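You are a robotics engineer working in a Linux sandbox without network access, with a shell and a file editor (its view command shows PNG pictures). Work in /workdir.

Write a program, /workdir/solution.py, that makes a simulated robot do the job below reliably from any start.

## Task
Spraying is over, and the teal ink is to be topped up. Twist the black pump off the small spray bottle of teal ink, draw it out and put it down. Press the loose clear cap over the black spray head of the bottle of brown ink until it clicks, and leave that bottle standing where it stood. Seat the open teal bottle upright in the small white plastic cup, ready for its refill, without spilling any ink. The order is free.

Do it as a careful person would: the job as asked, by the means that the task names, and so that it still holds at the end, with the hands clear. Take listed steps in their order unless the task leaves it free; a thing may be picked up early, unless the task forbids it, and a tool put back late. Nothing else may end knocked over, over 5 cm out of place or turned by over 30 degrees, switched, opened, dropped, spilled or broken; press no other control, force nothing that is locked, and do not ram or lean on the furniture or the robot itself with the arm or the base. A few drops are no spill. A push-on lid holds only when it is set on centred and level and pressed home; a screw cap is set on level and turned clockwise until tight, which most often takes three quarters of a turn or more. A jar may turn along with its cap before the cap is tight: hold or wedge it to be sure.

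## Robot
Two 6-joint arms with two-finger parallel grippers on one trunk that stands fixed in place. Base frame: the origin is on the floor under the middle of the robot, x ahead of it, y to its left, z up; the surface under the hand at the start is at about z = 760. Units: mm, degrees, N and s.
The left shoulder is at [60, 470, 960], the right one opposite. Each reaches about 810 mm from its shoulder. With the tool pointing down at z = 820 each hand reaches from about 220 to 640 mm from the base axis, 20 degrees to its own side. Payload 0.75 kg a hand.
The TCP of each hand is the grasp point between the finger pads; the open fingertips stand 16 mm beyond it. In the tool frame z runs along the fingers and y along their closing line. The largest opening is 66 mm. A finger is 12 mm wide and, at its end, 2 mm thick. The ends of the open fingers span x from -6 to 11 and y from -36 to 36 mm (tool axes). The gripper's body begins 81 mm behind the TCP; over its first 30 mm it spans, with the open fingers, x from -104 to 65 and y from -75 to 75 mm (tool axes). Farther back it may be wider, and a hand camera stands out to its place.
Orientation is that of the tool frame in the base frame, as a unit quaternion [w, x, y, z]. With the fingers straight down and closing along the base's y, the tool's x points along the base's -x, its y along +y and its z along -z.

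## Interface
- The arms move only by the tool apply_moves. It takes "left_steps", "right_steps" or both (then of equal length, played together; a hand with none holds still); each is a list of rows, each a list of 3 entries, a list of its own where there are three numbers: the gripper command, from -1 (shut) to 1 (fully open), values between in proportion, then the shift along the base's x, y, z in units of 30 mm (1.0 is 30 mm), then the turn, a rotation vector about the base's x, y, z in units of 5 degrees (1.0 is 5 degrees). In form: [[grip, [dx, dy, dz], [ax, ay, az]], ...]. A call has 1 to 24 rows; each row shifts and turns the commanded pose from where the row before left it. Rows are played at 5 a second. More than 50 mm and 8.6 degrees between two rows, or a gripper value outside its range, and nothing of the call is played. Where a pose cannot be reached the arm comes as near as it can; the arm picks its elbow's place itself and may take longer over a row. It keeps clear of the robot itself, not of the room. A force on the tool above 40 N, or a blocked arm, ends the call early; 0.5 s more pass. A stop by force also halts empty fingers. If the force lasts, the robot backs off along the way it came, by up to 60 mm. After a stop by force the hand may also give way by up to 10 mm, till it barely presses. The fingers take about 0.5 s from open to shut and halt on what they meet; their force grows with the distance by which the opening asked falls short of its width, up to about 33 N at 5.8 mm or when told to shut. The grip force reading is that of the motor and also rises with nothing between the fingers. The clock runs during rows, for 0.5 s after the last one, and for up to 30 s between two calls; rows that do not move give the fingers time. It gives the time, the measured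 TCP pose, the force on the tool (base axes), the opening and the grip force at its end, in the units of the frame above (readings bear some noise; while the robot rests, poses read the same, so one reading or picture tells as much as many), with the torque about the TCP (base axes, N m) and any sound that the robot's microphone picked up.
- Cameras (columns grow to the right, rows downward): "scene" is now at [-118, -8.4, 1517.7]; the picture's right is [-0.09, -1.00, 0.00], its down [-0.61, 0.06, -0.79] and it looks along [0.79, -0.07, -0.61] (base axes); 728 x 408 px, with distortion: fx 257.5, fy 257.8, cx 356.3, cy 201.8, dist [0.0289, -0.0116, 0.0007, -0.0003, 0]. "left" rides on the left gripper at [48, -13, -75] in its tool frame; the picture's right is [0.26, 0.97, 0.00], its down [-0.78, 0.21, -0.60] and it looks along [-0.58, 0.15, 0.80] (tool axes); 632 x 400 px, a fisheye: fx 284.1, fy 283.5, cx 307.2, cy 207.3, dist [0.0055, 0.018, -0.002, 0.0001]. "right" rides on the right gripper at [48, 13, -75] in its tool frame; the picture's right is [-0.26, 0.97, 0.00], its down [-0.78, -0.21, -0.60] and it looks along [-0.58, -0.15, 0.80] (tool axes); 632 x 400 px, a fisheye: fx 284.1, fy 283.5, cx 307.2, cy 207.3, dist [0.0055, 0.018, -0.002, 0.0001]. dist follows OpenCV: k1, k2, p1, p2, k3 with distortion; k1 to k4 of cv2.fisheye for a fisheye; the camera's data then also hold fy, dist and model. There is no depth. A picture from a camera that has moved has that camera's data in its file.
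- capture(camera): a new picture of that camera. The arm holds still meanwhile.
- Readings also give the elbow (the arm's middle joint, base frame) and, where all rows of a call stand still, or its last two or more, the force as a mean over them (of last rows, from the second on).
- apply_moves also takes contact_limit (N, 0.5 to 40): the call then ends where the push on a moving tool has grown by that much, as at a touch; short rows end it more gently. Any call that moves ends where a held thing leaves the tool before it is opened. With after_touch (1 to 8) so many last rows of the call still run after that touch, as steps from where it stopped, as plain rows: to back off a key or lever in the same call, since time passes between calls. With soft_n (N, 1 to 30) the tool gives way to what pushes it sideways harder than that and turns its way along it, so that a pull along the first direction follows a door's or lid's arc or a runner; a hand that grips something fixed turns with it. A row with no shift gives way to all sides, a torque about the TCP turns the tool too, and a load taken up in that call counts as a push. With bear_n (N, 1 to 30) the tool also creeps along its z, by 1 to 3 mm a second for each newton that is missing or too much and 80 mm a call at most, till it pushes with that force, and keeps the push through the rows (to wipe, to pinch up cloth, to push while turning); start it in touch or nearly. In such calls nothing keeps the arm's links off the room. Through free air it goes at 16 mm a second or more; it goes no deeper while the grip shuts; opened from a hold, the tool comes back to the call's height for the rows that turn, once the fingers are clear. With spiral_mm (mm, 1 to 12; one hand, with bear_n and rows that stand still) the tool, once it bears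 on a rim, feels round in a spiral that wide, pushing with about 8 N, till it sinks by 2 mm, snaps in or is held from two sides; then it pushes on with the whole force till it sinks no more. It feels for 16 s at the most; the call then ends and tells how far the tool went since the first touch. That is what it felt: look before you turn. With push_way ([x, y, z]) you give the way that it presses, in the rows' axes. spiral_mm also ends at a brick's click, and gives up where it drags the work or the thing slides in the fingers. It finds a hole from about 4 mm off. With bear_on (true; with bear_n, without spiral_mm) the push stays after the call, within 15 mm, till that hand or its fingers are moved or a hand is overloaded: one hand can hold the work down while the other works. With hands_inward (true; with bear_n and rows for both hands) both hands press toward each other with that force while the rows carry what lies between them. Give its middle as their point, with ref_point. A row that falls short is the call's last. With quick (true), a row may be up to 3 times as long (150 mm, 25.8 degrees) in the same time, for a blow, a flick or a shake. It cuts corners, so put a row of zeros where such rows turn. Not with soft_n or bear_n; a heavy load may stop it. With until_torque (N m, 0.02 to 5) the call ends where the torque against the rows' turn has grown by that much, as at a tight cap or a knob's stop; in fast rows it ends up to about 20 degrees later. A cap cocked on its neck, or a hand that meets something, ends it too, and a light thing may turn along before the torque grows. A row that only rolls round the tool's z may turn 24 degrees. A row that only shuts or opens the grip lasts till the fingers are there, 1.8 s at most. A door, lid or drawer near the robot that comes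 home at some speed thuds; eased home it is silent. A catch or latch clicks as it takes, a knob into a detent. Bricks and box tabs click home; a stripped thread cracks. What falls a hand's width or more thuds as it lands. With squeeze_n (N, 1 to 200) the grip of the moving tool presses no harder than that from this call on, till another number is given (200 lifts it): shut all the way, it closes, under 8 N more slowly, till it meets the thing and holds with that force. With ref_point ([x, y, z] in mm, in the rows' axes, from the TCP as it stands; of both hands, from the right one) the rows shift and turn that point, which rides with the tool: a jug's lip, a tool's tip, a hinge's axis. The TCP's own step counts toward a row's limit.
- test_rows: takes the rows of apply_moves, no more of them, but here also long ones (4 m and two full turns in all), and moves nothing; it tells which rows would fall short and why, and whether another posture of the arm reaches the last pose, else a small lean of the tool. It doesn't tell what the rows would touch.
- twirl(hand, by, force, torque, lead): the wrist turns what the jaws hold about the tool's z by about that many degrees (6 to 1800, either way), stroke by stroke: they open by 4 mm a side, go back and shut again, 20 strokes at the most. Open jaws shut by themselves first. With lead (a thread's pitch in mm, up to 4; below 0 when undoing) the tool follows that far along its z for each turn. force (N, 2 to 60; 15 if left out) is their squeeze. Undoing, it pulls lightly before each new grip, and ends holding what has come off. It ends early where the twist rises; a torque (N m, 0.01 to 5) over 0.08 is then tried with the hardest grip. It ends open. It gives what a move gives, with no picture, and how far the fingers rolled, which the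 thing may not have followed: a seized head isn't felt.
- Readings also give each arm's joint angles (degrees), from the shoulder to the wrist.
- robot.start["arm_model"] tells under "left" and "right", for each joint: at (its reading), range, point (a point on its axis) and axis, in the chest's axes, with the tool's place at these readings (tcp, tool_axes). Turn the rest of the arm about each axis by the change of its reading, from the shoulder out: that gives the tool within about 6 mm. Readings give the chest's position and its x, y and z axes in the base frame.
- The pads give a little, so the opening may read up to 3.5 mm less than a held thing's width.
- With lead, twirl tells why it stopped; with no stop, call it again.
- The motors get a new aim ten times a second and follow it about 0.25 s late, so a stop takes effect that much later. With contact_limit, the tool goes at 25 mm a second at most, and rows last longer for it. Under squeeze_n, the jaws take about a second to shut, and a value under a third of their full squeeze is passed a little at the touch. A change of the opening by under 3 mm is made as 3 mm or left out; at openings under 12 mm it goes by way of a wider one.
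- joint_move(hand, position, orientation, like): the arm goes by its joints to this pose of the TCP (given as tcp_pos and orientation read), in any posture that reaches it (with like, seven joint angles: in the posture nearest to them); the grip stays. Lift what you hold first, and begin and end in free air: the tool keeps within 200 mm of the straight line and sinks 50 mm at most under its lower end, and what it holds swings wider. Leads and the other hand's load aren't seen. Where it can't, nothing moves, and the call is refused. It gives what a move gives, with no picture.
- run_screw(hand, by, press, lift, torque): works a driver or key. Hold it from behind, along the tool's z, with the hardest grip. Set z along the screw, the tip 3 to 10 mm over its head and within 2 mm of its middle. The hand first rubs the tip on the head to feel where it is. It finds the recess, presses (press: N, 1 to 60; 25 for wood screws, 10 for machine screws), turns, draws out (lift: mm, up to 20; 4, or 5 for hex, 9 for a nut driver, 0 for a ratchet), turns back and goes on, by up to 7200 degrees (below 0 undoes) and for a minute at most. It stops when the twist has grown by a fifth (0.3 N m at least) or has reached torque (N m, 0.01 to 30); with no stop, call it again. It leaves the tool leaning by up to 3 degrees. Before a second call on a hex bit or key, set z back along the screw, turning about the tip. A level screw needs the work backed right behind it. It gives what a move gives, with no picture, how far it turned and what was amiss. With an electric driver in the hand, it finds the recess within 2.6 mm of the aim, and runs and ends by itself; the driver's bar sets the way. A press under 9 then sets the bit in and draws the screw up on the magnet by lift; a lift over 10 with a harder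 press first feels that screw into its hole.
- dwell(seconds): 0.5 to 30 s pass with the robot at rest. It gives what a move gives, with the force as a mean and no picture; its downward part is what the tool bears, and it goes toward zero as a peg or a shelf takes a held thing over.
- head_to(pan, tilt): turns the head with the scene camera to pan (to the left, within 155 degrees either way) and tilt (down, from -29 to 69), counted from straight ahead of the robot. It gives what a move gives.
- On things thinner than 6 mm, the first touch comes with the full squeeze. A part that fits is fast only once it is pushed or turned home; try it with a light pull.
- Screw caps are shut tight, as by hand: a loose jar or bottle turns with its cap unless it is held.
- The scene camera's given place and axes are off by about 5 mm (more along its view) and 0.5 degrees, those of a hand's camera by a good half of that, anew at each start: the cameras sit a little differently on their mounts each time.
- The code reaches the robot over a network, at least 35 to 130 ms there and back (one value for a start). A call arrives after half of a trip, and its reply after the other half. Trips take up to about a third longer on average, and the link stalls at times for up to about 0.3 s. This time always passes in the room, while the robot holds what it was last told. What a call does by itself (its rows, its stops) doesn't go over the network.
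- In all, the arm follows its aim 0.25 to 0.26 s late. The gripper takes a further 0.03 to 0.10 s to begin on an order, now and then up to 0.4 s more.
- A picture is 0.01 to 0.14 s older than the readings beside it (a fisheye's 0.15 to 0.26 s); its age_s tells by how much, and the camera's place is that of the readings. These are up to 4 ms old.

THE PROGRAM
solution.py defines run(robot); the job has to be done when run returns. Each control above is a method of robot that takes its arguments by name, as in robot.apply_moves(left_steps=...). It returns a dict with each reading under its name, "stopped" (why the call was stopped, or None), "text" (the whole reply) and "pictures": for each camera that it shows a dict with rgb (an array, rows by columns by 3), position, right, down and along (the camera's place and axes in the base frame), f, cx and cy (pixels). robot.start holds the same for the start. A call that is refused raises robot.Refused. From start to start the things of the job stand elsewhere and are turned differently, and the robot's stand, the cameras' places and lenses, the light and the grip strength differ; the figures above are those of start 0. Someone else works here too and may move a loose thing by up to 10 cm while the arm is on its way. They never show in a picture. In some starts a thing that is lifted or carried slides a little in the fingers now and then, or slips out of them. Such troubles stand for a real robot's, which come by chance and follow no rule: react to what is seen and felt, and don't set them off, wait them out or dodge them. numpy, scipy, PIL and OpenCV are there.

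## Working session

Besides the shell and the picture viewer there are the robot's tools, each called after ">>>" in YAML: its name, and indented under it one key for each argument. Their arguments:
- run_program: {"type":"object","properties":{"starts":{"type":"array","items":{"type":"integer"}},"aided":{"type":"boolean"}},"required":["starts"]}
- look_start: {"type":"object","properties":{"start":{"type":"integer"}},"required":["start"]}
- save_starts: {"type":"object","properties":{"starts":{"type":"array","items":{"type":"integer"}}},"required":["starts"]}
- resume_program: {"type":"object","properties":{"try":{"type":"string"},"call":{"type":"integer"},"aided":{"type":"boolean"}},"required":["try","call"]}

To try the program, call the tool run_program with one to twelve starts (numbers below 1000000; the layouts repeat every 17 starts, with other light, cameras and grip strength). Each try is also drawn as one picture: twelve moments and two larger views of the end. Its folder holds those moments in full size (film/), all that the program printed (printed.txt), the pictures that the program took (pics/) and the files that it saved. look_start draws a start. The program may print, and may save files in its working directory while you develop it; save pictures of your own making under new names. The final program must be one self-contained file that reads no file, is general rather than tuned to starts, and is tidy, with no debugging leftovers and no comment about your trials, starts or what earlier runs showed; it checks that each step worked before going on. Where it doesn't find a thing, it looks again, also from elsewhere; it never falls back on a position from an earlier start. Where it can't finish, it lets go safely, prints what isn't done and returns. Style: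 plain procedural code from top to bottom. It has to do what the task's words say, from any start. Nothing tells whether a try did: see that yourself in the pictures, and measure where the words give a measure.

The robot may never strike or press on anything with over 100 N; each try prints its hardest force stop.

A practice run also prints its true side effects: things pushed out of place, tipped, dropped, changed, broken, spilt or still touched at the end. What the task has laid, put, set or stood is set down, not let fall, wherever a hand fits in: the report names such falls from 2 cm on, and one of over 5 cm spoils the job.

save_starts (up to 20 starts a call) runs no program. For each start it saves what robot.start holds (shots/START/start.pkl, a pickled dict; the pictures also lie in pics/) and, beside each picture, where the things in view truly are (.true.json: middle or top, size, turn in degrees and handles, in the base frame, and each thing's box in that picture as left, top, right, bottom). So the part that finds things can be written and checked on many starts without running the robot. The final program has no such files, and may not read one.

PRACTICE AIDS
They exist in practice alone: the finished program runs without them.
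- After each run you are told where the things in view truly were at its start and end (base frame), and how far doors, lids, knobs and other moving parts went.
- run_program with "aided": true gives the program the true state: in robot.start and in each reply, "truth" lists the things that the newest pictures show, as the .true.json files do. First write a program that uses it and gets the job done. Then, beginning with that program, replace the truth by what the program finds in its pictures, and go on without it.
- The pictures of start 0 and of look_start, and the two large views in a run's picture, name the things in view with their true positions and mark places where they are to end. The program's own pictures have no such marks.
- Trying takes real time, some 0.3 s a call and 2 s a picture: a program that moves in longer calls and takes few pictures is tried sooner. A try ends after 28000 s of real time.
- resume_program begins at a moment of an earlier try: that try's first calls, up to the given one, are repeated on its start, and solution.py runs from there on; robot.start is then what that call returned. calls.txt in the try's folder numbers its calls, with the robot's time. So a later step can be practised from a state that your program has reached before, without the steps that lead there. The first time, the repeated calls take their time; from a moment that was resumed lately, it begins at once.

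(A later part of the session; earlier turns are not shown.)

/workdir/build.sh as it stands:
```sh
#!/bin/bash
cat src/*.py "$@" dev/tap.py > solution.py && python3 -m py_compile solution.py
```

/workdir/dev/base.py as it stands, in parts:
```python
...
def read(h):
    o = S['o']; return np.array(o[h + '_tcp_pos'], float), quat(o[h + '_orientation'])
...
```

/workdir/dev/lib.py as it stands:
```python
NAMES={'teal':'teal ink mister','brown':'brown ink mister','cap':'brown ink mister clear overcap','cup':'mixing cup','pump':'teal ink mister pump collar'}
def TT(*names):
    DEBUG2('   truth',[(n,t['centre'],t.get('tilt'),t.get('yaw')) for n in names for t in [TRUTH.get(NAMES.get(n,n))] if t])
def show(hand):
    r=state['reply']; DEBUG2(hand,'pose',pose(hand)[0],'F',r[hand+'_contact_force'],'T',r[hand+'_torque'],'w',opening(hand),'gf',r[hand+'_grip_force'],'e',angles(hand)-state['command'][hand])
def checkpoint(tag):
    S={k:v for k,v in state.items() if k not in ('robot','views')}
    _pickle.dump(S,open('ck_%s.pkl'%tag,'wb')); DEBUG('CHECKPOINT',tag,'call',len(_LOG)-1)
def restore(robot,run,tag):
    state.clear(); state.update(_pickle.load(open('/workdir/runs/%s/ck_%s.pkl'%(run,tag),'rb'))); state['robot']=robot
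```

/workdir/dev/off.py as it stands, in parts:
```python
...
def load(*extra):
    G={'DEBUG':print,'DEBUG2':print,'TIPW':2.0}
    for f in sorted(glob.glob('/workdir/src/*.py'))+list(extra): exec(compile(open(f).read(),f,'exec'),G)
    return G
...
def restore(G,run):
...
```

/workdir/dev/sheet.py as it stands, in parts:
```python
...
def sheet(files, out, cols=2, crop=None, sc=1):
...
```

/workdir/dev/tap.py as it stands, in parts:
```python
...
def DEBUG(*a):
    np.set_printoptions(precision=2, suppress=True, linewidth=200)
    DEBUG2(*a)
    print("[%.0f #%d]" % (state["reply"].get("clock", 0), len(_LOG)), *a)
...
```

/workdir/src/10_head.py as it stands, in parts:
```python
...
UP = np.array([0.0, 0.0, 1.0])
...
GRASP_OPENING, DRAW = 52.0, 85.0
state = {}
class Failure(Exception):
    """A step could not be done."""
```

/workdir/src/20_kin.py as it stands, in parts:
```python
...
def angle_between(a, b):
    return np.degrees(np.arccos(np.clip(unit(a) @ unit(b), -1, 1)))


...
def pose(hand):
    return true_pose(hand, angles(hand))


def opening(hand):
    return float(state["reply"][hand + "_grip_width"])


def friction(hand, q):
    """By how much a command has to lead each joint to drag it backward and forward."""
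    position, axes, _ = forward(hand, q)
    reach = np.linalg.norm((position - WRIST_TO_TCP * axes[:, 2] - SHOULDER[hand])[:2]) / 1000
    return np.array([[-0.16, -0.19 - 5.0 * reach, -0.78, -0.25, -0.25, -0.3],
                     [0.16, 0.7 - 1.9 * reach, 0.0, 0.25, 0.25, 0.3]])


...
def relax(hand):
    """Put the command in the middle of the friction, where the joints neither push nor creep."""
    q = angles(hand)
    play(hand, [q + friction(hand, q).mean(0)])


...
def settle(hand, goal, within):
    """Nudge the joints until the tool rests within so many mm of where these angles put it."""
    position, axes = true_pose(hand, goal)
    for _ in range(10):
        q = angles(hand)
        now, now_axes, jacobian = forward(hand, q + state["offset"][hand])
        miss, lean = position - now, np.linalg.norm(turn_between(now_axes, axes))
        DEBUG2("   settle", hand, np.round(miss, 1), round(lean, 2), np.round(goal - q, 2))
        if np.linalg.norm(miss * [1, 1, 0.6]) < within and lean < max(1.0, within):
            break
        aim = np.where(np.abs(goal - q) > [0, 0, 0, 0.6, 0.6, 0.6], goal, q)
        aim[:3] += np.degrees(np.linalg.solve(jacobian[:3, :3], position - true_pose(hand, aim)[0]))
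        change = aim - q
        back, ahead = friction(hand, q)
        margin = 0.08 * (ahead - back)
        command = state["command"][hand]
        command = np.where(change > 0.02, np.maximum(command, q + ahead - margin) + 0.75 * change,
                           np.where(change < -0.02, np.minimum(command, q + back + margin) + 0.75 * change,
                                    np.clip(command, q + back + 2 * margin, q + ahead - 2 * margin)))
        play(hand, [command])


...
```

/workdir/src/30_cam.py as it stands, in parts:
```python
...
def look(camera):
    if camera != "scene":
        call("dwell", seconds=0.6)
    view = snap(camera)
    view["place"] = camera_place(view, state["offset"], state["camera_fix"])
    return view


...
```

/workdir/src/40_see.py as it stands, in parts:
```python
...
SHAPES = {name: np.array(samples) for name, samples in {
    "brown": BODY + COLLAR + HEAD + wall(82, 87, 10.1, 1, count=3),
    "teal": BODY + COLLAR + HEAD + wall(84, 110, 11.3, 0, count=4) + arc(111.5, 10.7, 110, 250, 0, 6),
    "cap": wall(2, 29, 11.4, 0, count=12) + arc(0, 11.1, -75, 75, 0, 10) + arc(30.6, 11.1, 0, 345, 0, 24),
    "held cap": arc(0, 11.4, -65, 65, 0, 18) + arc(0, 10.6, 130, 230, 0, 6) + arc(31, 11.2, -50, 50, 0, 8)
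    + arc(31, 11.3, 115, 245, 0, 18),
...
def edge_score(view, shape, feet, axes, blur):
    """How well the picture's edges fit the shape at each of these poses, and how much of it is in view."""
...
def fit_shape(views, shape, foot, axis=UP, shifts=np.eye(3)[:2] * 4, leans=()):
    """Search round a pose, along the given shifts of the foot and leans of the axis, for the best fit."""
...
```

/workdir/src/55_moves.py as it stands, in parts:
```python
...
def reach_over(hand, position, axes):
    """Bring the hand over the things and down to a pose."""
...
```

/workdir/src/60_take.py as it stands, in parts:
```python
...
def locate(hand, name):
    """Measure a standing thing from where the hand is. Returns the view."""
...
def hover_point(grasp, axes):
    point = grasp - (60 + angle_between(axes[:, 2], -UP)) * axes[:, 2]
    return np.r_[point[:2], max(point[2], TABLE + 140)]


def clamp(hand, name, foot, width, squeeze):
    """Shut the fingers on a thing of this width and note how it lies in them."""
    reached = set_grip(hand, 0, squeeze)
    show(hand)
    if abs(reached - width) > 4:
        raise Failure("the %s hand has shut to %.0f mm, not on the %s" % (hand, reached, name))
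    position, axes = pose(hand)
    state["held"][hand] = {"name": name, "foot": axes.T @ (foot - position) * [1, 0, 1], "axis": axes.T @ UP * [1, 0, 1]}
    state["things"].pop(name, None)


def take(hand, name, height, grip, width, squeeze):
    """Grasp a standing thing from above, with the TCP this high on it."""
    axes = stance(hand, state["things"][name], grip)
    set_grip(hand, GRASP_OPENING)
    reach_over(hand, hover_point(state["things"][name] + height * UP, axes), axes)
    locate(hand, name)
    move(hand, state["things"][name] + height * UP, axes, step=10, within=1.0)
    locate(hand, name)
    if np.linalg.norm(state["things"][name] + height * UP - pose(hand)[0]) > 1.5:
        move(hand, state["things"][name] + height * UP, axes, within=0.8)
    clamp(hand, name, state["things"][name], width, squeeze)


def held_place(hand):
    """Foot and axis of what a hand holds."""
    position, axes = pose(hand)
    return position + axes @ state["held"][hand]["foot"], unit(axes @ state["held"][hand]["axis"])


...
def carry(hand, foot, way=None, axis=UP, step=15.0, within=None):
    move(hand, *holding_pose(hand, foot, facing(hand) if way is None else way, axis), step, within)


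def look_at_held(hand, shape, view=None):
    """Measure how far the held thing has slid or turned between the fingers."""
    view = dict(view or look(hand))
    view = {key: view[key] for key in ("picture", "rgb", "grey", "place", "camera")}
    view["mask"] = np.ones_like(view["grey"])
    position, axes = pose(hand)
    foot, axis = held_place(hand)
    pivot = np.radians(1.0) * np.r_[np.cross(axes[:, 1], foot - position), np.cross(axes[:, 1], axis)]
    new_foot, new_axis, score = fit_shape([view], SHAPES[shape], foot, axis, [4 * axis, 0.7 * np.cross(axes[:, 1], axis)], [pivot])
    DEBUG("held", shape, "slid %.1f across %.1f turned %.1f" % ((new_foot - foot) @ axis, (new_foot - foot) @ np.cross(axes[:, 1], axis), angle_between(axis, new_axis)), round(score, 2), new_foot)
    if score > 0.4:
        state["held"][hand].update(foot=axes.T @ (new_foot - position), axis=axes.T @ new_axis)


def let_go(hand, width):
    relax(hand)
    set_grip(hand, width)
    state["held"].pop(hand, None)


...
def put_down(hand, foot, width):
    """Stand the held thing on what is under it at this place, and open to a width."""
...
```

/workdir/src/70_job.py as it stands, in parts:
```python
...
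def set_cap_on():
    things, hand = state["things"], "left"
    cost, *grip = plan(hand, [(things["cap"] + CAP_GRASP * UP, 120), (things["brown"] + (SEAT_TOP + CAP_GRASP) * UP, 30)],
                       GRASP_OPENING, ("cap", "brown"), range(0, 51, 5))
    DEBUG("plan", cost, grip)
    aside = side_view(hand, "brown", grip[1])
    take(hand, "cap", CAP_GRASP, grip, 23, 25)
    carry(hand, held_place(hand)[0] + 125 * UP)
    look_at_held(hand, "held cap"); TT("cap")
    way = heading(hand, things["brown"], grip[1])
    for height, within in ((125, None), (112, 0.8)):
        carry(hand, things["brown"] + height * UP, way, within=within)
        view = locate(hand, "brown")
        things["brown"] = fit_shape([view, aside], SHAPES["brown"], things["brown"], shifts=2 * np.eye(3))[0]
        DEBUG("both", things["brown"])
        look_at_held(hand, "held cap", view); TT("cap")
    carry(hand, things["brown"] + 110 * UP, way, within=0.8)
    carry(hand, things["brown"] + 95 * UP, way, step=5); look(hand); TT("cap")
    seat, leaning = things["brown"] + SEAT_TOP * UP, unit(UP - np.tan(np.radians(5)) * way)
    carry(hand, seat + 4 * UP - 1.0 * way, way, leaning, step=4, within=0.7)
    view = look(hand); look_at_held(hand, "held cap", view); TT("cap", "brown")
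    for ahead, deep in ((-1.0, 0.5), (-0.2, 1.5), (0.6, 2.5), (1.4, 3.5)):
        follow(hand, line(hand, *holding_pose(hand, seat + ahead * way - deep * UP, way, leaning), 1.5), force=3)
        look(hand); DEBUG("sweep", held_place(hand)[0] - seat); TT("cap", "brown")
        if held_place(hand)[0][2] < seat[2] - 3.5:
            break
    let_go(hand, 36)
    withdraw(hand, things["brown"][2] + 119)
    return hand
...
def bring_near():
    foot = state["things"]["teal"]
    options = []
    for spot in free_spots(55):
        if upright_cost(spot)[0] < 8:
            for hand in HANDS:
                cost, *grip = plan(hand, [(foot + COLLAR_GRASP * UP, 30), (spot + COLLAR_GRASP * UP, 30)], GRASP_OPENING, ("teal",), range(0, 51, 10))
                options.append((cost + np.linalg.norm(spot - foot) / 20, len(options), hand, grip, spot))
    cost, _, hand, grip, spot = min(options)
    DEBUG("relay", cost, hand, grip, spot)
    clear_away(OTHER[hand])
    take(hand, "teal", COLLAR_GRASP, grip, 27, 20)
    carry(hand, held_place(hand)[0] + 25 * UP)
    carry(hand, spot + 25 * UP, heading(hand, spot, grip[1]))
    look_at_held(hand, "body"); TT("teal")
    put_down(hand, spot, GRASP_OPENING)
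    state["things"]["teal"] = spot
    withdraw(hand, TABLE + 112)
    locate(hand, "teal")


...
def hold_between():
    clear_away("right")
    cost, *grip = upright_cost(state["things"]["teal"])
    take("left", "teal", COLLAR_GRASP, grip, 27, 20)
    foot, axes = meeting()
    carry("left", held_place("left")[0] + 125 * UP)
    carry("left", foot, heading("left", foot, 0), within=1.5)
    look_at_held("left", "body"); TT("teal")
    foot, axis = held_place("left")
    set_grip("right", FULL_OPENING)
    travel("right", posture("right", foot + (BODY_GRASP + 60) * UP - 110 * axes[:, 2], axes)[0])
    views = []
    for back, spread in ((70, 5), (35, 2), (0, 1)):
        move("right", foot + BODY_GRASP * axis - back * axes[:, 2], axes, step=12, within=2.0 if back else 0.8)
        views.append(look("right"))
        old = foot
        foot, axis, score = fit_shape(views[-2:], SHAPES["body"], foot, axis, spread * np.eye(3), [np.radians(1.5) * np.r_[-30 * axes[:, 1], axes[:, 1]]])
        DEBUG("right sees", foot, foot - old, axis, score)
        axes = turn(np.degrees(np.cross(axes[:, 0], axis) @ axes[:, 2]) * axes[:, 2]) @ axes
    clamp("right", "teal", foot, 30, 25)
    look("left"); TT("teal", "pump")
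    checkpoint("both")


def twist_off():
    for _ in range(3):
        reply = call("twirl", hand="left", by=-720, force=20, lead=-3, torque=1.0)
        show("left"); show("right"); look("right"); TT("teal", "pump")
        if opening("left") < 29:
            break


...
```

>>> run_program:
  starts: [0]
  aided: true

```text
start 0: the program crashed; ended at 252 s after 214 calls; force stops 0; side effects: teal mister is still touched; teal mister/cap is still touched; picture: runs/017_start0/film.png
truly, at the start (base frame, mm): teal ink mister middle [420.0, -150.0, 797.0], turned -90.0 degrees; brown ink mister pump collar middle [420.0, 0.0, 806.0], turned -90.0 degrees; mixing cup top [433.0, 231.0, 764.0], turned 154.0 degrees; teal ink mister spray head middle [420.0, -150.0, 859.0], slid to -0.0 (shut 0.0, open 5.0); teal ink mister clear overcap middle [420.0, -150.0, 856.0], turned -90.0 degrees; teal ink mister pump collar middle [420.0, -150.0, 806.0], turned -90.0 degrees; brown ink mister spray head middle [420.0, 0.0, 859.0], slid to -0.0 (shut 0.0, open 5.0); brown ink mister clear overcap middle [330.0, 100.0, 775.0], turned -90.0 degrees; brown ink mister middle [420.0, 0.0, 797.0], turned -90.0 degrees; mixing cup middle [433.0, 231.0, 788.0], turned 154.0 degrees; felt wax dauber middle [550.0, -380.0, 793.0], turned -90.0 degrees
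truly, at the end (base frame, mm): teal ink mister middle [305.0, 138.0, 978.0], turned -70.0 degrees; brown ink mister pump collar middle [420.0, 0.0, 806.0], turned -91.0 degrees; mixing cup top [433.0, 231.0, 764.0], turned 154.0 degrees; teal ink mister pump collar middle [305.0, 138.0, 987.0], turned -70.0 degrees; teal ink mister clear overcap middle [305.0, 139.0, 1037.0], turned -70.0 degrees; teal ink mister spray head middle [305.0, 139.0, 1040.0], slid to -0.0 (shut 0.0, open 5.0); brown ink mister spray head middle [420.0, 0.0, 859.0], slid to -0.0 (shut 0.0, open 5.0); mixing cup middle [433.0, 231.0, 788.0], turned 154.0 degrees; brown ink mister middle [420.0, 0.0, 797.0], turned -91.0 degrees; filigree diamond ornament middle [651.0, 153.0, 763.0], turned -90.0 degrees; paper violet middle [558.0, 442.0, 789.0], turned -90.0 degrees; paint-stained paper sheet middle [684.0, 180.0, 762.0], its own corners [[532.0, 280.0, 761.0], [540.0, 70.0, 761.0], [828.0, 86.0, 778.0], [829.0, 290.0, 765.0]], 100% lying open; acanthus leaf ornament middle [682.0, 222.0, 764.0], turned -90.0 degrees; scroll ornament middle [700.0, 142.0, 763.0], turned -90.0 degrees
truly, parts that move: teal ink mister spray head slides from 0 (shut) to 5 (open) mm: -0 at the start, -0 to -0 on the way, -0 at the end; brown ink mister spray head slides from 0 (shut) to 5 (open) mm: -0 at the start, -0 to -0 on the way, -0 at the end
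2 0.75 0.  ] 1.35
[105 #87] locate cap [325.14 102.16 760.  ] [-0.13  0.58  0.  ] 1.27
[112 #92] held held cap slid 0.6 across 1.3 turned 1.8 0.97 [324.88 101.26 884.84]
[118 #96] locate brown [415.79   0.83 760.  ] [ 0.04 -0.6   0.  ] 1.11
[118 #96] both [416.23   1.42 759.55]
[118 #96] held held cap slid 0.1 across -0.2 turned 0.2 0.83 [415.27   2.54 884.49]
[121 #100] locate brown [416.26   1.   759.55] [ 0.03 -0.42  0.  ] 1.17
[121 #100] both [416.04   1.33 759.75]
[121 #100] held held cap slid 0.3 across -0.3 turned 0.4 0.91 [415.73   3.37 872.42]
[132 #113] held held cap slid -0.3 across 0.1 turned 0.9 1.23 [414.92   2.38 851.2 ]
[134 #116] sweep [-0.95  0.38 -4.47]
[148 #127]   TEXT apply_moves ['heard: snap']
[154 #133] CHECKPOINT capped call 132
[154 #133] relay 9.188267007813982 right [0, 0] [286.04 -20.   760.  ]
[167 #142] locate teal [ 417.87 -149.45  760.  ] [ 1.12 -0.28  0.  ] 0.96
[173 #148] locate teal [ 417.35 -149.62  760.  ] [-0.52 -0.17  0.  ] 1.28
[184 #155] held body slid -4.7 across -3.7 turned 2.6 0.9 [285.56 -24.17 780.6 ]
[202 #174] locate teal [287.97 -18.49 760.  ] [1.93 1.51 0.  ] 1.11
[212 #183] locate teal [287.03 -17.8  760.  ] [-0.94  0.69  0.  ] 1.03
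[217 #188] locate teal [287.11 -17.48 760.  ] [0.08 0.32 0.  ] 1.49
[219 #189] meeting (np.float64(36.37871950543149), 7, array([300., 140., 940.]))
[229 #195] held body slid 2.0 across -0.3 turned 0.2 1.0 [299.37 139.13 942.4 ]
[238 #201] right sees [298.96 140.09 942.96] [-0.41  0.96  0.56] [0.03 0.   1.  ] 1.622755183682398
[242 #205] right sees [298.92 139.87 942.96] [-0.04 -0.22 -0.  ] [0.03 0.   1.  ] 1.5883107993017986
[249 #214] right sees [299.34 138.86 943.36] [ 0.42 -1.01  0.4 ] [0.02 0.   1.  ] 1.6245962498541173
cpu 32.031930075
Traceback (most recent call last):
  File "solution.py", line 1082, in run
    _run(_Tap(robot))
    ~~~~^^^^^^^^^^^^^
  File "solution.py", line 1037, in run
    hold_between()
    ~~~~~~~~~~~~^^
  File "solution.py", line 1012, in hold_between
    clamp("right", "teal", foot, 30, 25)
    ~~~~~^^^^^^^^^^^^^^^^^^^^^^^^^^^^^^^
  File "solution.py", line 797, in clamp
    raise Failure("the %s hand has shut to %.0f mm, not on the %s" % (hand, reached, name))
<run_path>.Failure: the right hand has shut to 26 mm, not on the teal
```

```bash
cd /workdir; grep -vE "settle|search" runs/017_start0/fine.txt | sed -n '12,200p' | grep -E "truth|pose|sweep" | cut -c1-170; cat > dev/last.py <<'E'
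import sys,glob,cv2,numpy as np
run=sys.argv[1]; sel=sys.argv[2:]
fs=sorted(glob.glob('/workdir/runs/%s/pics/*.png'%run))
idx=[int(s) for s in sel]
ims=[cv2.resize(cv2.imread(fs[i]),(632,400)) for i in idx]
for im,i in zip(ims,idx): cv2.putText(im,fs[i].split('/')[-1],(5,20),0,.6,(0,255,255),1)
ims=[(255*(im/255)**.75).astype(np.uint8) for im in ims]
c=min(3,len(ims)); ims+=[ims[0]*0]*(-len(ims)%c)
cv2.imwrite('/workdir/pics/sheet.png',np.vstack([np.hstack(ims[i:i+c]) for i in range(0,len(ims),c)]))
E
python3 dev/last.py 017_start0 -8 -4 -3 -2 -1 -6
```

```text
[98 #82]    truth [('cap', [330.0, 100.0, 775.0], 0, -90.0)]
[105 #87]    truth [('cap', [330.0, 100.0, 775.0], 0, -90.0)]
[107 #88] left pose [325.72 100.01 781.75] F [-1.4, 1.4, 0.9] T [-0.04, -0.1, -0.03] w 23.5 gf 22.4 e [-0.04  1.14  0.29  0.39  0.   -0.2 ]
[112 #92]    truth [('cap', [330.0, 100.0, 900.0], 0, -90.0)]
[118 #96]    truth [('brown', [420.0, 0.0, 797.0], 0, -90.0)]
[118 #96]    truth [('cap', [420.0, 1.0, 900.0], 2, -89.0)]
[121 #100]    truth [('brown', [420.0, 0.0, 797.0], 0, -90.0)]
[121 #100]    truth [('cap', [421.0, 1.0, 887.0], 2, -89.0)]
[129 #109]    truth [('cap', [421.0, 1.0, 869.0], 2, -89.0)]
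[132 #113]    truth [('cap', [419.0, 1.0, 866.0], 3, -89.0), ('brown', [420.0, 0.0, 797.0], 0, -90.0)]
[134 #116] sweep [-0.95  0.38 -4.47]
[134 #116]    truth [('cap', [419.0, 1.0, 858.0], 4, -89.0), ('brown', [420.0, 0.0, 797.0], 0, -90.0)]
[148 #126] left pose [418.64  -2.3  891.38] F [6.3, -8.0, 16.4] T [0.38, 0.36, 0.03] w 0.0 gf 16.1 e [ 0.01 -0.85 -0.52  0.01  0.01 -0.01]
[149 #127] left pose [418.46  -1.79 890.28] F [4.7, -7.2, 20.4] T [-0.03, 0.08, 0.0] w 0.0 gf 16.1 e [ 0.07 -1.62 -0.68 -0.15 -0.48  0.1 ]
[154 #133]    truth [('cap', [420.0, 0.0, 856.0], 0, -88.0), ('brown', [420.0, 0.0, 797.0], 0, -91.0)]
[167 #142]    truth [('teal', [420.0, -150.0, 797.0], 0, -90.0)]
[173 #148]    truth [('teal', [420.0, -150.0, 797.0], 0, -90.0)]
[176 #149] right pose [ 417.88 -149.1   843.51] F [-0.6, -1.8, -0.3] T [0.0, 0.12, 0.0] w 26.2 gf 19.3 e [ 0.06  1.38  0.29 -0.12  0.11  0.1 ]
[184 #155]    truth [('teal', [292.0, -21.0, 797.0], 2, -74.0)]
[196 #168] right pose [287.82 -17.03 858.1 ] F [3.7, 5.4, 22.5] T [-0.82, 0.13, 0.14] w 23.6 gf 19.1 e [-0.13 -1.26 -0.22 -0.15  0.35 -0.42]
[202 #174]    truth [('teal', [291.0, -19.0, 797.0], 0, -81.0)]
[212 #183]    truth [('teal', [291.0, -19.0, 797.0], 0, -81.0)]
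[217 #188]    truth [('teal', [291.0, -19.0, 797.0], 0, -81.0)]
[219 #189] left pose [286.14 -16.98 842.31] F [-4.5, 8.3, -0.6] T [-0.29, -0.21, 0.0] w 26.2 gf 19.4 e [ 0.04  1.54  0.47  0.01  0.11 -0.  ]
[229 #195]    truth [('teal', [305.0, 138.0, 977.0], 1, -70.0)]
[252 #215] right pose [300.64 139.68 964.77] F [1.2, 3.6, 0.5] T [0.24, 0.07, 0.09] w 25.8 gf 22.6 e [-0.02  1.39  0.37 -0.09 -0.2  -0.1 ]
```

View /workdir/pics/sheet.png

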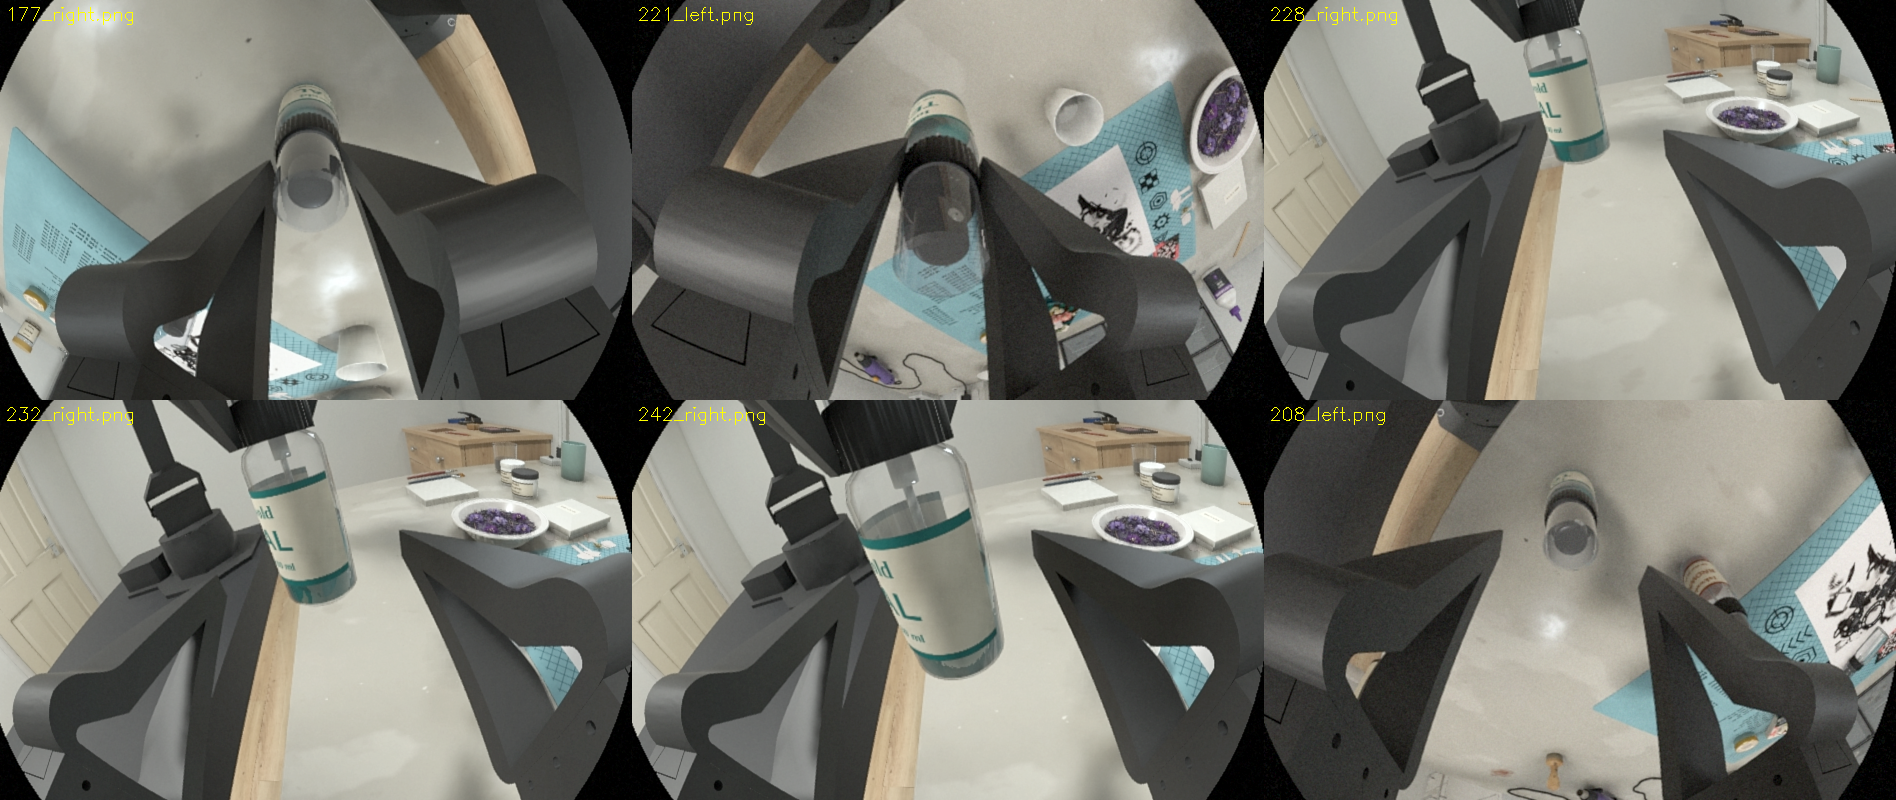

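```bash
cd /workdir/dev; cat > calls.py <<'E'
from off import *
G=load(); run='/workdir/runs/'+sys.argv[1]; L,views,truth=restore(G,run); st=G['state']; h=sys.argv[2]
for i in range(int(sys.argv[3]),int(sys.argv[4])):
    n,k,o=L[i]
    if 'left_tcp_pos' not in o: print(i,n); continue
    st['reply']=o
    tr=[(t['name'][-12:],t['centre'],t.get('tilt')) for t in o.get('truth') or [] if t['name'] in sys.argv[5:]]
    print(i,n,len(k.get(h+'_steps',[])),o['clock'],G['pose'](h)[0],'w',o[h+'_grip_width'],o[h+'_grip_force'],'F',o[h+'_contact_force'],tr,list(o['pictures']))
E
python3 calls.py 017_start0 right 146 172 'teal ink mister'
```

```text
146 dwell 0 173.1 [ 418.24 -148.97  843.28] w 52.0 0.0 F [1.8, 1.2, -0.9] [('l ink mister', [420.0, -150.0, 797.0], 0)] []
147 capture
148 apply_moves 4 175.6 [ 417.88 -149.1   843.51] w 26.2 19.3 F [-0.6, -1.8, -0.3] [('l ink mister', [420.0, -150.0, 797.0], 1)] []
149 apply_moves 3 176.8 [ 418.25 -149.58  868.93] w 24.1 12.4 F [-2.2, -0.1, -8.9] [('l ink mister', [421.0, -151.0, 799.0], 1)] []
150 apply_moves 1 177.6 [ 418.17 -149.67  869.5 ] w 24.0 19.8 F [3.7, 2.7, -0.3] [('l ink mister', [421.0, -152.0, 800.0], 1)] []
151 apply_moves 19 181.9 [287.37 -19.57 868.59] w 24.0 18.8 F [-8.1, -17.0, -0.4] [('l ink mister', [292.0, -21.0, 797.0], 2)] []
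152 apply_moves 1 182.7 [287.24 -19.7  868.71] w 24.0 19.8 F [0.0, -0.7, -1.5] [('l ink mister', [292.0, -21.0, 797.0], 2)] []
153 dwell 0 183.8 [287.17 -19.67 868.78] w 24.0 19.1 F [0.6, -0.6, -1.3] [('l ink mister', [292.0, -21.0, 797.0], 2)] []
154 capture
155 apply_moves 2 185.1 [288.9  -17.91 868.42] w 23.6 18.9 F [6.6, 11.9, 4.8] [('l ink mister', [292.0, -20.0, 797.0], 2)] []
156 apply_moves 1 185.9 [288.57 -17.76 868.35] w 23.6 18.4 F [-2.4, -6.6, 9.3] [('l ink mister', [292.0, -20.0, 797.0], 2)] []
157 apply_moves 1 186.6 [288.42 -17.36 865.96] w 24.0 19.3 F [-4.2, -10.6, 14.1] [('l ink mister', [292.0, -19.0, 797.0], 2)] []
158 apply_moves 1 187.4 [288.25 -17.31 865.81] w 23.5 17.8 F [-4.4, -11.5, 20.2] [('l ink mister', [292.0, -19.0, 797.0], 2)] []
159 apply_moves 1 188.2 [287.85 -16.56 865.92] w 23.5 17.1 F [4.2, 3.8, 29.1] [('l ink mister', [292.0, -19.0, 797.0], 2)] []
160 apply_moves 1 188.9 [288.   -16.73 865.34] w 23.6 18.0 F [-1.0, -2.5, 30.9] [('l ink mister', [291.0, -19.0, 797.0], 2)] []
161 apply_moves 1 189.7 [287.25 -19.07 857.96] w 24.1 20.1 F [2.1, -0.2, 34.1] [('l ink mister', [291.0, -20.0, 797.0], 0)] []
162 apply_moves 1 190.5 [287.61 -19.   857.86] w 23.6 18.5 F [6.7, 9.5, 36.2] [('l ink mister', [291.0, -20.0, 797.0], 0)] []
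163 apply_moves 1 191.3 [287.49 -19.17 857.97] w 23.6 18.1 F [-0.1, -5.1, 29.4] [('l ink mister', [291.0, -20.0, 797.0], 0)] []
164 apply_moves 1 192.0 [287.24 -19.09 857.89] w 23.6 18.5 F [2.9, -1.1, 33.0] [('l ink mister', [291.0, -20.0, 797.0], 0)] []
165 apply_moves 1 192.8 [287.24 -19.09 857.89] w 23.6 18.8 F [6.1, 7.4, 36.6] [('l ink mister', [291.0, -20.0, 797.0], 0)] []
166 apply_moves 2 193.7 [287.63 -19.05 858.34] w 23.6 18.5 F [2.2, 3.5, -0.4] [('l ink mister', [291.0, -20.0, 797.0], 0)] []
167 apply_moves 7 195.7 [287.82 -17.03 858.1 ] w 23.6 19.1 F [3.7, 5.4, 22.5] [('l ink mister', [291.0, -19.0, 797.0], 1)] []
168 apply_moves 1 196.4 [287.82 -17.44 858.24] w 23.6 18.6 F [-3.6, -7.7, -2.5] [('l ink mister', [291.0, -19.0, 797.0], 1)] []
169 apply_moves 2 197.8 [287.74 -17.36 858.63] w 51.7 0.1 F [-4.2, -9.4, -2.9] [('l ink mister', [291.0, -19.0, 797.0], 0)] []
170 apply_moves 6 199.6 [288.01 -18.14 896.6 ] w 51.7 0.0 F [-0.2, -0.2, -8.2] [('l ink mister', [291.0, -19.0, 797.0], 0)] []
171 apply_moves 1 200.3 [288.36 -17.14 898.16] w 51.7 0.0 F [3.5, 6.3, 1.9] [('l ink mister', [291.0, -19.0, 797.0], 0)] []
```

```bash
cd /workdir; python3 - <<'E'
s=open('src/70_job.py').read()
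s=s.replace('clamp("right", "teal", foot, 30, 25)','clamp("right", "teal", foot, 28, 25)')
open('src/70_job.py','w').write(s)
s=open('src/20_kin.py').read()
s=s.replace('''        if np.linalg.norm(miss * [1, 1, 0.6]) < within and lean < max(1.0, within):
            break
''','''        if np.linalg.norm(miss * [1, 1, 0.6]) < within and lean < max(1.0, within):
            break
        if q[1] - state["command"][hand][1] < -friction(hand, q)[1, 1] - 1.0:
            relax(hand)
            raise Failure("the %s hand has met something on its way down" % hand)
''')
open('src/20_kin.py','w').write(s)
E
cat > dev/r.py <<'E'
def run(robot):
    restore(robot,'017_start0','capped')
    bring_near()
    hold_between()
    twist_off()
E
./build.sh dev/lib.py dev/r.py
```

```text
(no output)
```

>>> resume_program:
  try: "017_start0"
  call: 132
  aided: true

```text
start 0: the program crashed; ended at 188 s after 26 calls; force stops 0; side effects: teal mister overcap is still touched; picture: runs/018_start0/film.png
truly, at the start (base frame, mm): teal ink mister middle [420.0, -150.0, 797.0], turned -90.0 degrees; brown ink mister pump collar middle [420.0, 0.0, 806.0], turned -90.0 degrees; mixing cup top [433.0, 231.0, 764.0], turned 154.0 degrees; teal ink mister spray head middle [420.0, -150.0, 859.0], slid to -0.0 (shut 0.0, open 5.0); teal ink mister clear overcap middle [420.0, -150.0, 856.0], turned -90.0 degrees; teal ink mister pump collar middle [420.0, -150.0, 806.0], turned -90.0 degrees; brown ink mister spray head middle [420.0, 0.0, 859.0], slid to -0.0 (shut 0.0, open 5.0); brown ink mister clear overcap middle [330.0, 100.0, 775.0], turned -90.0 degrees; brown ink mister middle [420.0, 0.0, 797.0], turned -90.0 degrees; mixing cup middle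 [433.0, 231.0, 788.0], turned 154.0 degrees; felt wax dauber middle [550.0, -380.0, 793.0], turned -90.0 degrees
truly, at the end (base frame, mm): teal ink mister middle [294.0, -18.0, 797.0], turned -76.0 degrees; brown ink mister pump collar middle [420.0, 0.0, 806.0], turned -91.0 degrees; mixing cup top [433.0, 231.0, 764.0], turned 154.0 degrees; teal ink mister spray head middle [293.0, -16.0, 859.0], slid to -0.0 (shut 0.0, open 5.0); teal ink mister clear overcap middle [293.0, -16.0, 856.0], turned -76.0 degrees; teal ink mister pump collar middle [294.0, -18.0, 807.0], turned -76.0 degrees; brown ink mister spray head middle [420.0, 0.0, 859.0], slid to -0.0 (shut 0.0, open 5.0); brown ink mister clear overcap middle [420.0, 0.0, 856.0], turned -88.0 degrees; brown ink mister middle [420.0, 0.0, 797.0], turned -91.0 degrees; mixing cup middle [433.0, 231.0, 788.0], turned 154.0 degrees; filigree diamond ornament middle [651.0, 153.0, 763.0], turned -90.0 degrees; paper violet middle [558.0, 442.0, 789.0], turned -90.0 degrees; keyhole ornament middle [668.0, 185.0, 763.0], turned -90.0 degrees; paper violet middle [556.0, 498.0, 789.0], turned -90.0 degrees; scroll ornament middle [700.0, 142.0, 763.0], turned -90.0 degrees
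truly, parts that move: teal ink mister spray head slides from 0 (shut) to 5 (open) mm: -0 at the start, -0 to -0 on the way, -0 at the end; brown ink mister spray head slides from 0 (shut) to 5 (open) mm: -0 at the start, -0 to -0 on the way, -0 at the end
[154 #1] relay 9.188267007813982 right [0, 0] [286.04 -20.   760.  ]
[167 #10] locate teal [ 417.96 -149.45  760.  ] [ 1.21 -0.28  0.  ] 0.89
[173 #16] locate teal [ 417.13 -149.81  760.  ] [-0.83 -0.36  0.  ] 1.28
[184 #23] held body slid -3.6 across -3.1 turned 2.5 0.84 [287.71 -23.27 782.09]
cpu 4.795335032
Traceback (most recent call last):
  File "solution.py", line 1090, in run
    _run(_Tap(robot))
    ~~~~^^^^^^^^^^^^^
  File "solution.py", line 1054, in run
    bring_near()
    ~~~~~~~~~~^^
  File "solution.py", line 965, in bring_near
    put_down(hand, spot, GRASP_OPENING)
    ~~~~~~~~^^^^^^^^^^^^^^^^^^^^^^^^^^^
  File "solution.py", line 871, in put_down
    carry(hand, foot + 8 * UP, way, step=10, within=1.0)
    ~~~~~^^^^^^^^^^^^^^^^^^^^^^^^^^^^^^^^^^^^^^^^^^^^^^^
  File "solution.py", line 839, in carry
    move(hand, *holding_pose(hand, foot, facing(hand) if way is None else way, axis), step, within)
    ~~~~^^^^^^^^^^^^^^^^^^^^^^^^^^^^^^^^^^^^^^^^^^^^^^^^^^^^^^^^^^^^^^^^^^^^^^^^^^^^^^^^^^^^^^^^^^^
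  File "solution.py", line 265, in move
    settle(hand, path[-1], within)
    ~~~~~~^^^^^^^^^^^^^^^^^^^^^^^^
  File "solution.py", line 247, in settle
    raise Failure("the %s hand has met something on its way down" % hand)
<run_path>.Failure: the right hand has met something on its way down
```

```bash
cd /workdir; python3 - <<'E'
s=open('src/60_take.py').read()
a=s.index('def look_at_held'); b=s.index('def let_go')
s=s[:a]+'''def look_at_held(hand, view=None):
    """Measure how the held thing has slid or turned between the fingers. Returns how far it has sunk."""
    held, view = state["held"][hand], view or look(hand)
    shape = SHAPES.get("held " + held["name"], SHAPES[held["name"]])
    if held["name"] == "cap":
        view = {key: view[key] for key in ("picture", "rgb", "place")} | {"mask": np.ones_like(view["grey"])}
    position, axes = pose(hand)
    foot, axis = held_place(hand)
    across = np.cross(axes[:, 1], axis)
    slides = np.array(list(itertools.product(np.arange(-30, 4, 0.5), (-1.2, -0.6, 0, 0.6, 1.2))))
    feet = foot + slides @ [axis, across]
    start = feet[np.argmax(edge_score(view, shape, feet, axis, 1.5)[0] - 0.006 * np.abs(slides[:, 0]))]
    pivot = np.radians(1.0) * np.r_[np.cross(axes[:, 1], start - position), across]
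    found, found_axis, score = fit_shape([view], shape, start, axis, [1.5 * axis, 0.7 * across], [pivot])
    DEBUG("held", held["name"], "slid %.1f across %.1f turned %.1f" % ((found - foot) @ axis, (found - foot) @ across, angle_between(axis, found_axis)), round(score, 2), found, opening(hand)); TT(held["name"])
    if score > 0.45:
        held.update(foot=axes.T @ (found - position), axis=axes.T @ found_axis, sunk=held["sunk"] + (foot - found) @ axis)
    return held["sunk"]


'''+s[b:]
s=s.replace('"axis": axes.T @ UP * [1, 0, 1]}','"axis": axes.T @ UP * [1, 0, 1], "sunk": 0.0}')
s+='''def pick_up(hand, name, height, grip, width, squeeze):
    """Take a standing thing and lift it a little; if it slips, set it down and take it afresh."""
    for _ in range(4):
        take(hand, name, height, grip, width, squeeze)
        foot = held_place(hand)[0]
        carry(hand, foot + 12 * UP, step=6)
        if look_at_held(hand) < 7:
            return
        put_down(hand, foot, GRASP_OPENING)
        state["things"][name] = foot
    raise Failure("the %s keeps slipping" % name)


'''
s=s.replace('''    carry(hand, foot + 8 * UP, way, step=10, within=1.0)
''','''    if np.linalg.norm(held_place(hand)[0] - foot) > 10:
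        carry(hand, foot + 8 * UP, way, step=10, within=1.0)
''')
s=s.replace('''    reach_over(hand, hover_point(state["things"][name] + height * UP, axes), axes)
    locate(hand, name)
''','''    if np.linalg.norm(state["things"][name] + height * UP - pose(hand)[0]) > 25:
        reach_over(hand, hover_point(state["things"][name] + height * UP, axes), axes)
    locate(hand, name)
''')
open('src/60_take.py','w').write(s)
s=open('src/70_job.py').read()
s=s.replace('take(hand, "cap"','pick_up(hand, "cap"').replace('take(hand, "teal"','pick_up(hand, "teal"').replace('take("left", "teal"','pick_up("left", "teal"')
s=s.replace('look_at_held(hand, "held cap"); TT("cap")','look_at_held(hand)').replace('look_at_held(hand, "held cap", view); TT("cap")','look_at_held(hand, view)').replace('look_at_held(hand, "held cap", view); TT("cap", "brown")','look_at_held(hand, view)')
s=s.replace('look_at_held(hand, "body"); TT("teal")','look_at_held(hand)').replace('look_at_held("left", "body"); TT("teal")','look_at_held("left")')
s=s.replace('carry(hand, held_place(hand)[0] + 25 * UP)\n    carry(hand, spot + 25 * UP','carry(hand, held_place(hand)[0] + 13 * UP)\n    carry(hand, spot + 25 * UP')
open('src/70_job.py','w').write(s)
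E
./build.sh dev/lib.py dev/r.py
```

```text
(no output)
```

>>> resume_program:
  try: "017_start0"
  call: 132
  aided: true

```text
start 0: the program ran to its end; ended at 301 s after 81 calls; force stops 0; side effects: teal mister is still touched; teal mister/cap is still touched; picture: runs/019_start0/film.png
truly, at the start (base frame, mm): teal ink mister middle [420.0, -150.0, 797.0], turned -90.0 degrees; brown ink mister pump collar middle [420.0, 0.0, 806.0], turned -90.0 degrees; mixing cup top [433.0, 231.0, 764.0], turned 154.0 degrees; teal ink mister spray head middle [420.0, -150.0, 859.0], slid to -0.0 (shut 0.0, open 5.0); teal ink mister clear overcap middle [420.0, -150.0, 856.0], turned -90.0 degrees; teal ink mister pump collar middle [420.0, -150.0, 806.0], turned -90.0 degrees; brown ink mister spray head middle [420.0, 0.0, 859.0], slid to -0.0 (shut 0.0, open 5.0); brown ink mister clear overcap middle [330.0, 100.0, 775.0], turned -90.0 degrees; brown ink mister middle [420.0, 0.0, 797.0], turned -90.0 degrees; mixing cup middle [433.0, 231.0, 788.0], turned 154.0 degrees; felt wax dauber middle [550.0, -380.0, 793.0], turned -90.0 degrees
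truly, at the end (base frame, mm): teal ink mister middle [306.0, 138.0, 976.0], turned -56.0 degrees; mixing cup top [433.0, 231.0, 764.0], turned 154.0 degrees; teal ink mister pump collar middle [306.0, 138.0, 988.0], turned -177.0 degrees; teal ink mister clear overcap middle [306.0, 139.0, 1037.0], turned -177.0 degrees; teal ink mister spray head middle [306.0, 139.0, 1040.0], slid to -0.0 (shut 0.0, open 5.0); mixing cup middle [433.0, 231.0, 788.0], turned 154.0 degrees; brown ink mister middle [420.0, 0.0, 797.0], turned -91.0 degrees; filigree diamond ornament middle [651.0, 153.0, 763.0], turned -90.0 degrees; keyhole ornament middle [668.0, 185.0, 763.0], turned -90.0 degrees; paper violet middle [558.0, 442.0, 789.0], turned -90.0 degrees; paint-stained paper sheet middle [684.0, 180.0, 762.0], its own corners [[532.0, 280.0, 761.0], [540.0, 70.0, 761.0], [828.0, 86.0, 778.0], [829.0, 290.0, 765.0]], 100% lying open; acanthus leaf ornament middle [682.0, 222.0, 764.0], turned -90.0 degrees; scroll ornament middle [700.0, 142.0, 763.0], turned -90.0 degrees
truly, parts that move: teal ink mister spray head slides from 0 (shut) to 5 (open) mm: -0 at the start, -0 to -0 on the way, -0 at the end; brown ink mister spray head slides from 0 (shut) to 5 (open) mm: -0 at the start, -0 to -0 on the way, -0 at the end
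[154 #1] relay 9.188267007813982 right [0, 0] [286.04 -20.   760.  ]
[167 #10] locate teal [ 417.62 -149.54  760.  ] [ 0.87 -0.37  0.  ] 0.97
[172 #14] locate teal [ 417.27 -149.36  760.  ] [-0.34  0.18  0.  ] 1.28
[178 #19] held teal slid -2.2 across 1.0 turned 0.0 0.54 [ 420.45 -147.71  771.33] 26.2
[186 #25] held teal slid 3.0 across -0.4 turned 1.0 0.77 [285.01 -20.96 786.87] 26.2
[196 #34] locate teal [285.65 -19.42 760.  ] [-0.39  0.58  0.  ] 0.92
[207 #43] locate teal [284.63 -18.62 760.  ] [-1.01  0.8   0.  ] 1.03
[211 #47] locate teal [285.09 -18.46 760.  ] [0.46 0.16 0.  ] 1.46
[217 #52] held teal slid 0.9 across -0.4 turned 0.4 0.95 [284.86 -18.23 772.22] 25.2
[217 #52] meeting (np.float64(36.37871950543149), 7, array([300., 140., 940.]))
[227 #58] held teal slid -0.2 across 0.4 turned 0.1 0.75 [302.22 139.3  939.83] 25.2
[236 #64] right sees [303.05 140.67 941.84] [0.83 1.37 2.01] [-0.02  0.    1.  ] 1.6554223172637095
[240 #68] right sees [302.6  140.17 941.96] [-0.46 -0.51  0.12] [-0.  0.  1.] 1.6852148664660507
[246 #76] right sees [302.63 139.23 942.2 ] [ 0.03 -0.93  0.24] [-0.  0.  1.] 1.777127765596556
[250 #79] CHECKPOINT both call 78
[250 #80]   TEXT twirl ['fingers rolled: -243.0', 'strokes: 6', 'stopped: the arm has no room for the strokes']
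cpu 7.047430628
```

```bash
cd /workdir; tail -8 runs/019_start0/fine.txt | cut -c1-200; python3 - <<'E'
import pickle
L=pickle.load(open('runs/019_start0/log.pkl','rb'))
print(L[78][2]['text'][:100]); print(L[77][2]['left_joint angles'],L[77][2]['right_joint angles']); print(L[79][2]['text']); print([k for k in L[79][2]])
E
ls runs/019_start0/film; python3 dev/last.py 019_start0 -2 -1
```

```text
[246 #76] right sees [302.63 139.23 942.2 ] [ 0.03 -0.93  0.24] [-0.  0.  1.] 1.777127765596556
[249 #77] right pose [302.89 140.83 963.1 ] F [-1.2, -4.2, 0.2] T [0.33, 0.08, 0.15] w 25.3 gf 23.2 e [ 0.01  1.37  0.36  0.   -0.19 -0.2 ]
[250 #79]    truth [('teal', [307.0, 139.0, 977.0], 1, -57.0), ('pump', [307.0, 139.0, 986.0], 1, -58.0)]
[250 #79] CHECKPOINT both call 78
[250 #80]   TEXT twirl ['fingers rolled: -243.0', 'strokes: 6', 'stopped: the arm has no room for the strokes']
[300 #80] left pose [ 299.95  141.05 1023.08] F [-1.4, 0.2, -0.6] T [0.04, -0.2, -0.09] w 25.8 gf 19.3 e [ -0.19   0.83   0.58   0.41   0.   159.7 ]
[300 #80] right pose [302.68 140.28 962.35] F [-1.1, -0.2, 1.2] T [-0.17, 0.08, -0.05] w 25.2 gf 22.1 e [ 0.    1.39  0.55  0.21 -0.   -0.5 ]
[301 #82]    truth [('teal', [306.0, 138.0, 976.0], 1, -56.0), ('pump', [306.0, 138.0, 988.0], 1, -177.0)]
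taken
[53.8, 9.2, 0.0, 86.0, 0.5, 82.2, 2.7] [57.3, 41.3, 0.0, 85.5, 133.0, 48.5, 38.0]
clock: 300.0
left_tcp_pos: [302.8, 134.9, 1021.4]
left_orientation: [0.013, 0.813, -0.581, 0.018]
left_contact_force: [-1.4, 0.2, -0.6]
left_torque: [0.04, -0.2, -0.09]
left_grip_width: 25.8
left_grip_force: 19.3
left_joint angles: [53.7, 9.1, 0.0, 85.8, 0.8, 82.6, 162.4]
left_elbow: [123.0, 384.1, 1246.9]
right_tcp_pos: [319.2, 135.6, 968.2]
right_orientation: [0.515, -0.504, -0.49, -0.491]
right_contact_force: [-1.1, -0.2, 1.2]
right_torque: [-0.17, 0.08, -0.05]
right_grip_width: 25.2
right_grip_force: 22.1
right_joint angles: [57.3, 41.3, 0.0, 85.7, 133.2, 48.7, 37.7]
right_elbow: [191.0, -266.0, 1146.0]
chest position: [-0.1, 0.2, 959.9]
chest axes: [[1.0, 0.0, 0.0], [0.0, 1.0, 0.0], [0.0, 0.0, 1.0]]
head pan, tilt: [1.7, 47.9]
fingers rolled: -243.0
strokes: 6
stopped: the arm has no room for the strokes
['stopped', 'text', 'clock', 'left_tcp_pos', 'left_orientation', 'left_contact_force', 'left_torque', 'left_grip_width', 'left_grip_force', 'left_joint angles', 'left_elbow', 'right_tcp_pos', 'right_orientation', 'right_contact_force', 'right_torque', 'right_grip_width', 'right_grip_force', 'right_joint angles', 'right_elbow', 'chest position', 'chest axes', 'head pan, tilt', 'fingers rolled', 'strokes', 'truth', 'pictures']
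00_154s.png
01_163s.png
02_171s.png
03_184s.png
04_194s.png
05_205s.png
06_205s.png
07_216s.png
08_227s.png
09_240s.png
10_300s.png
11_301s.png
```

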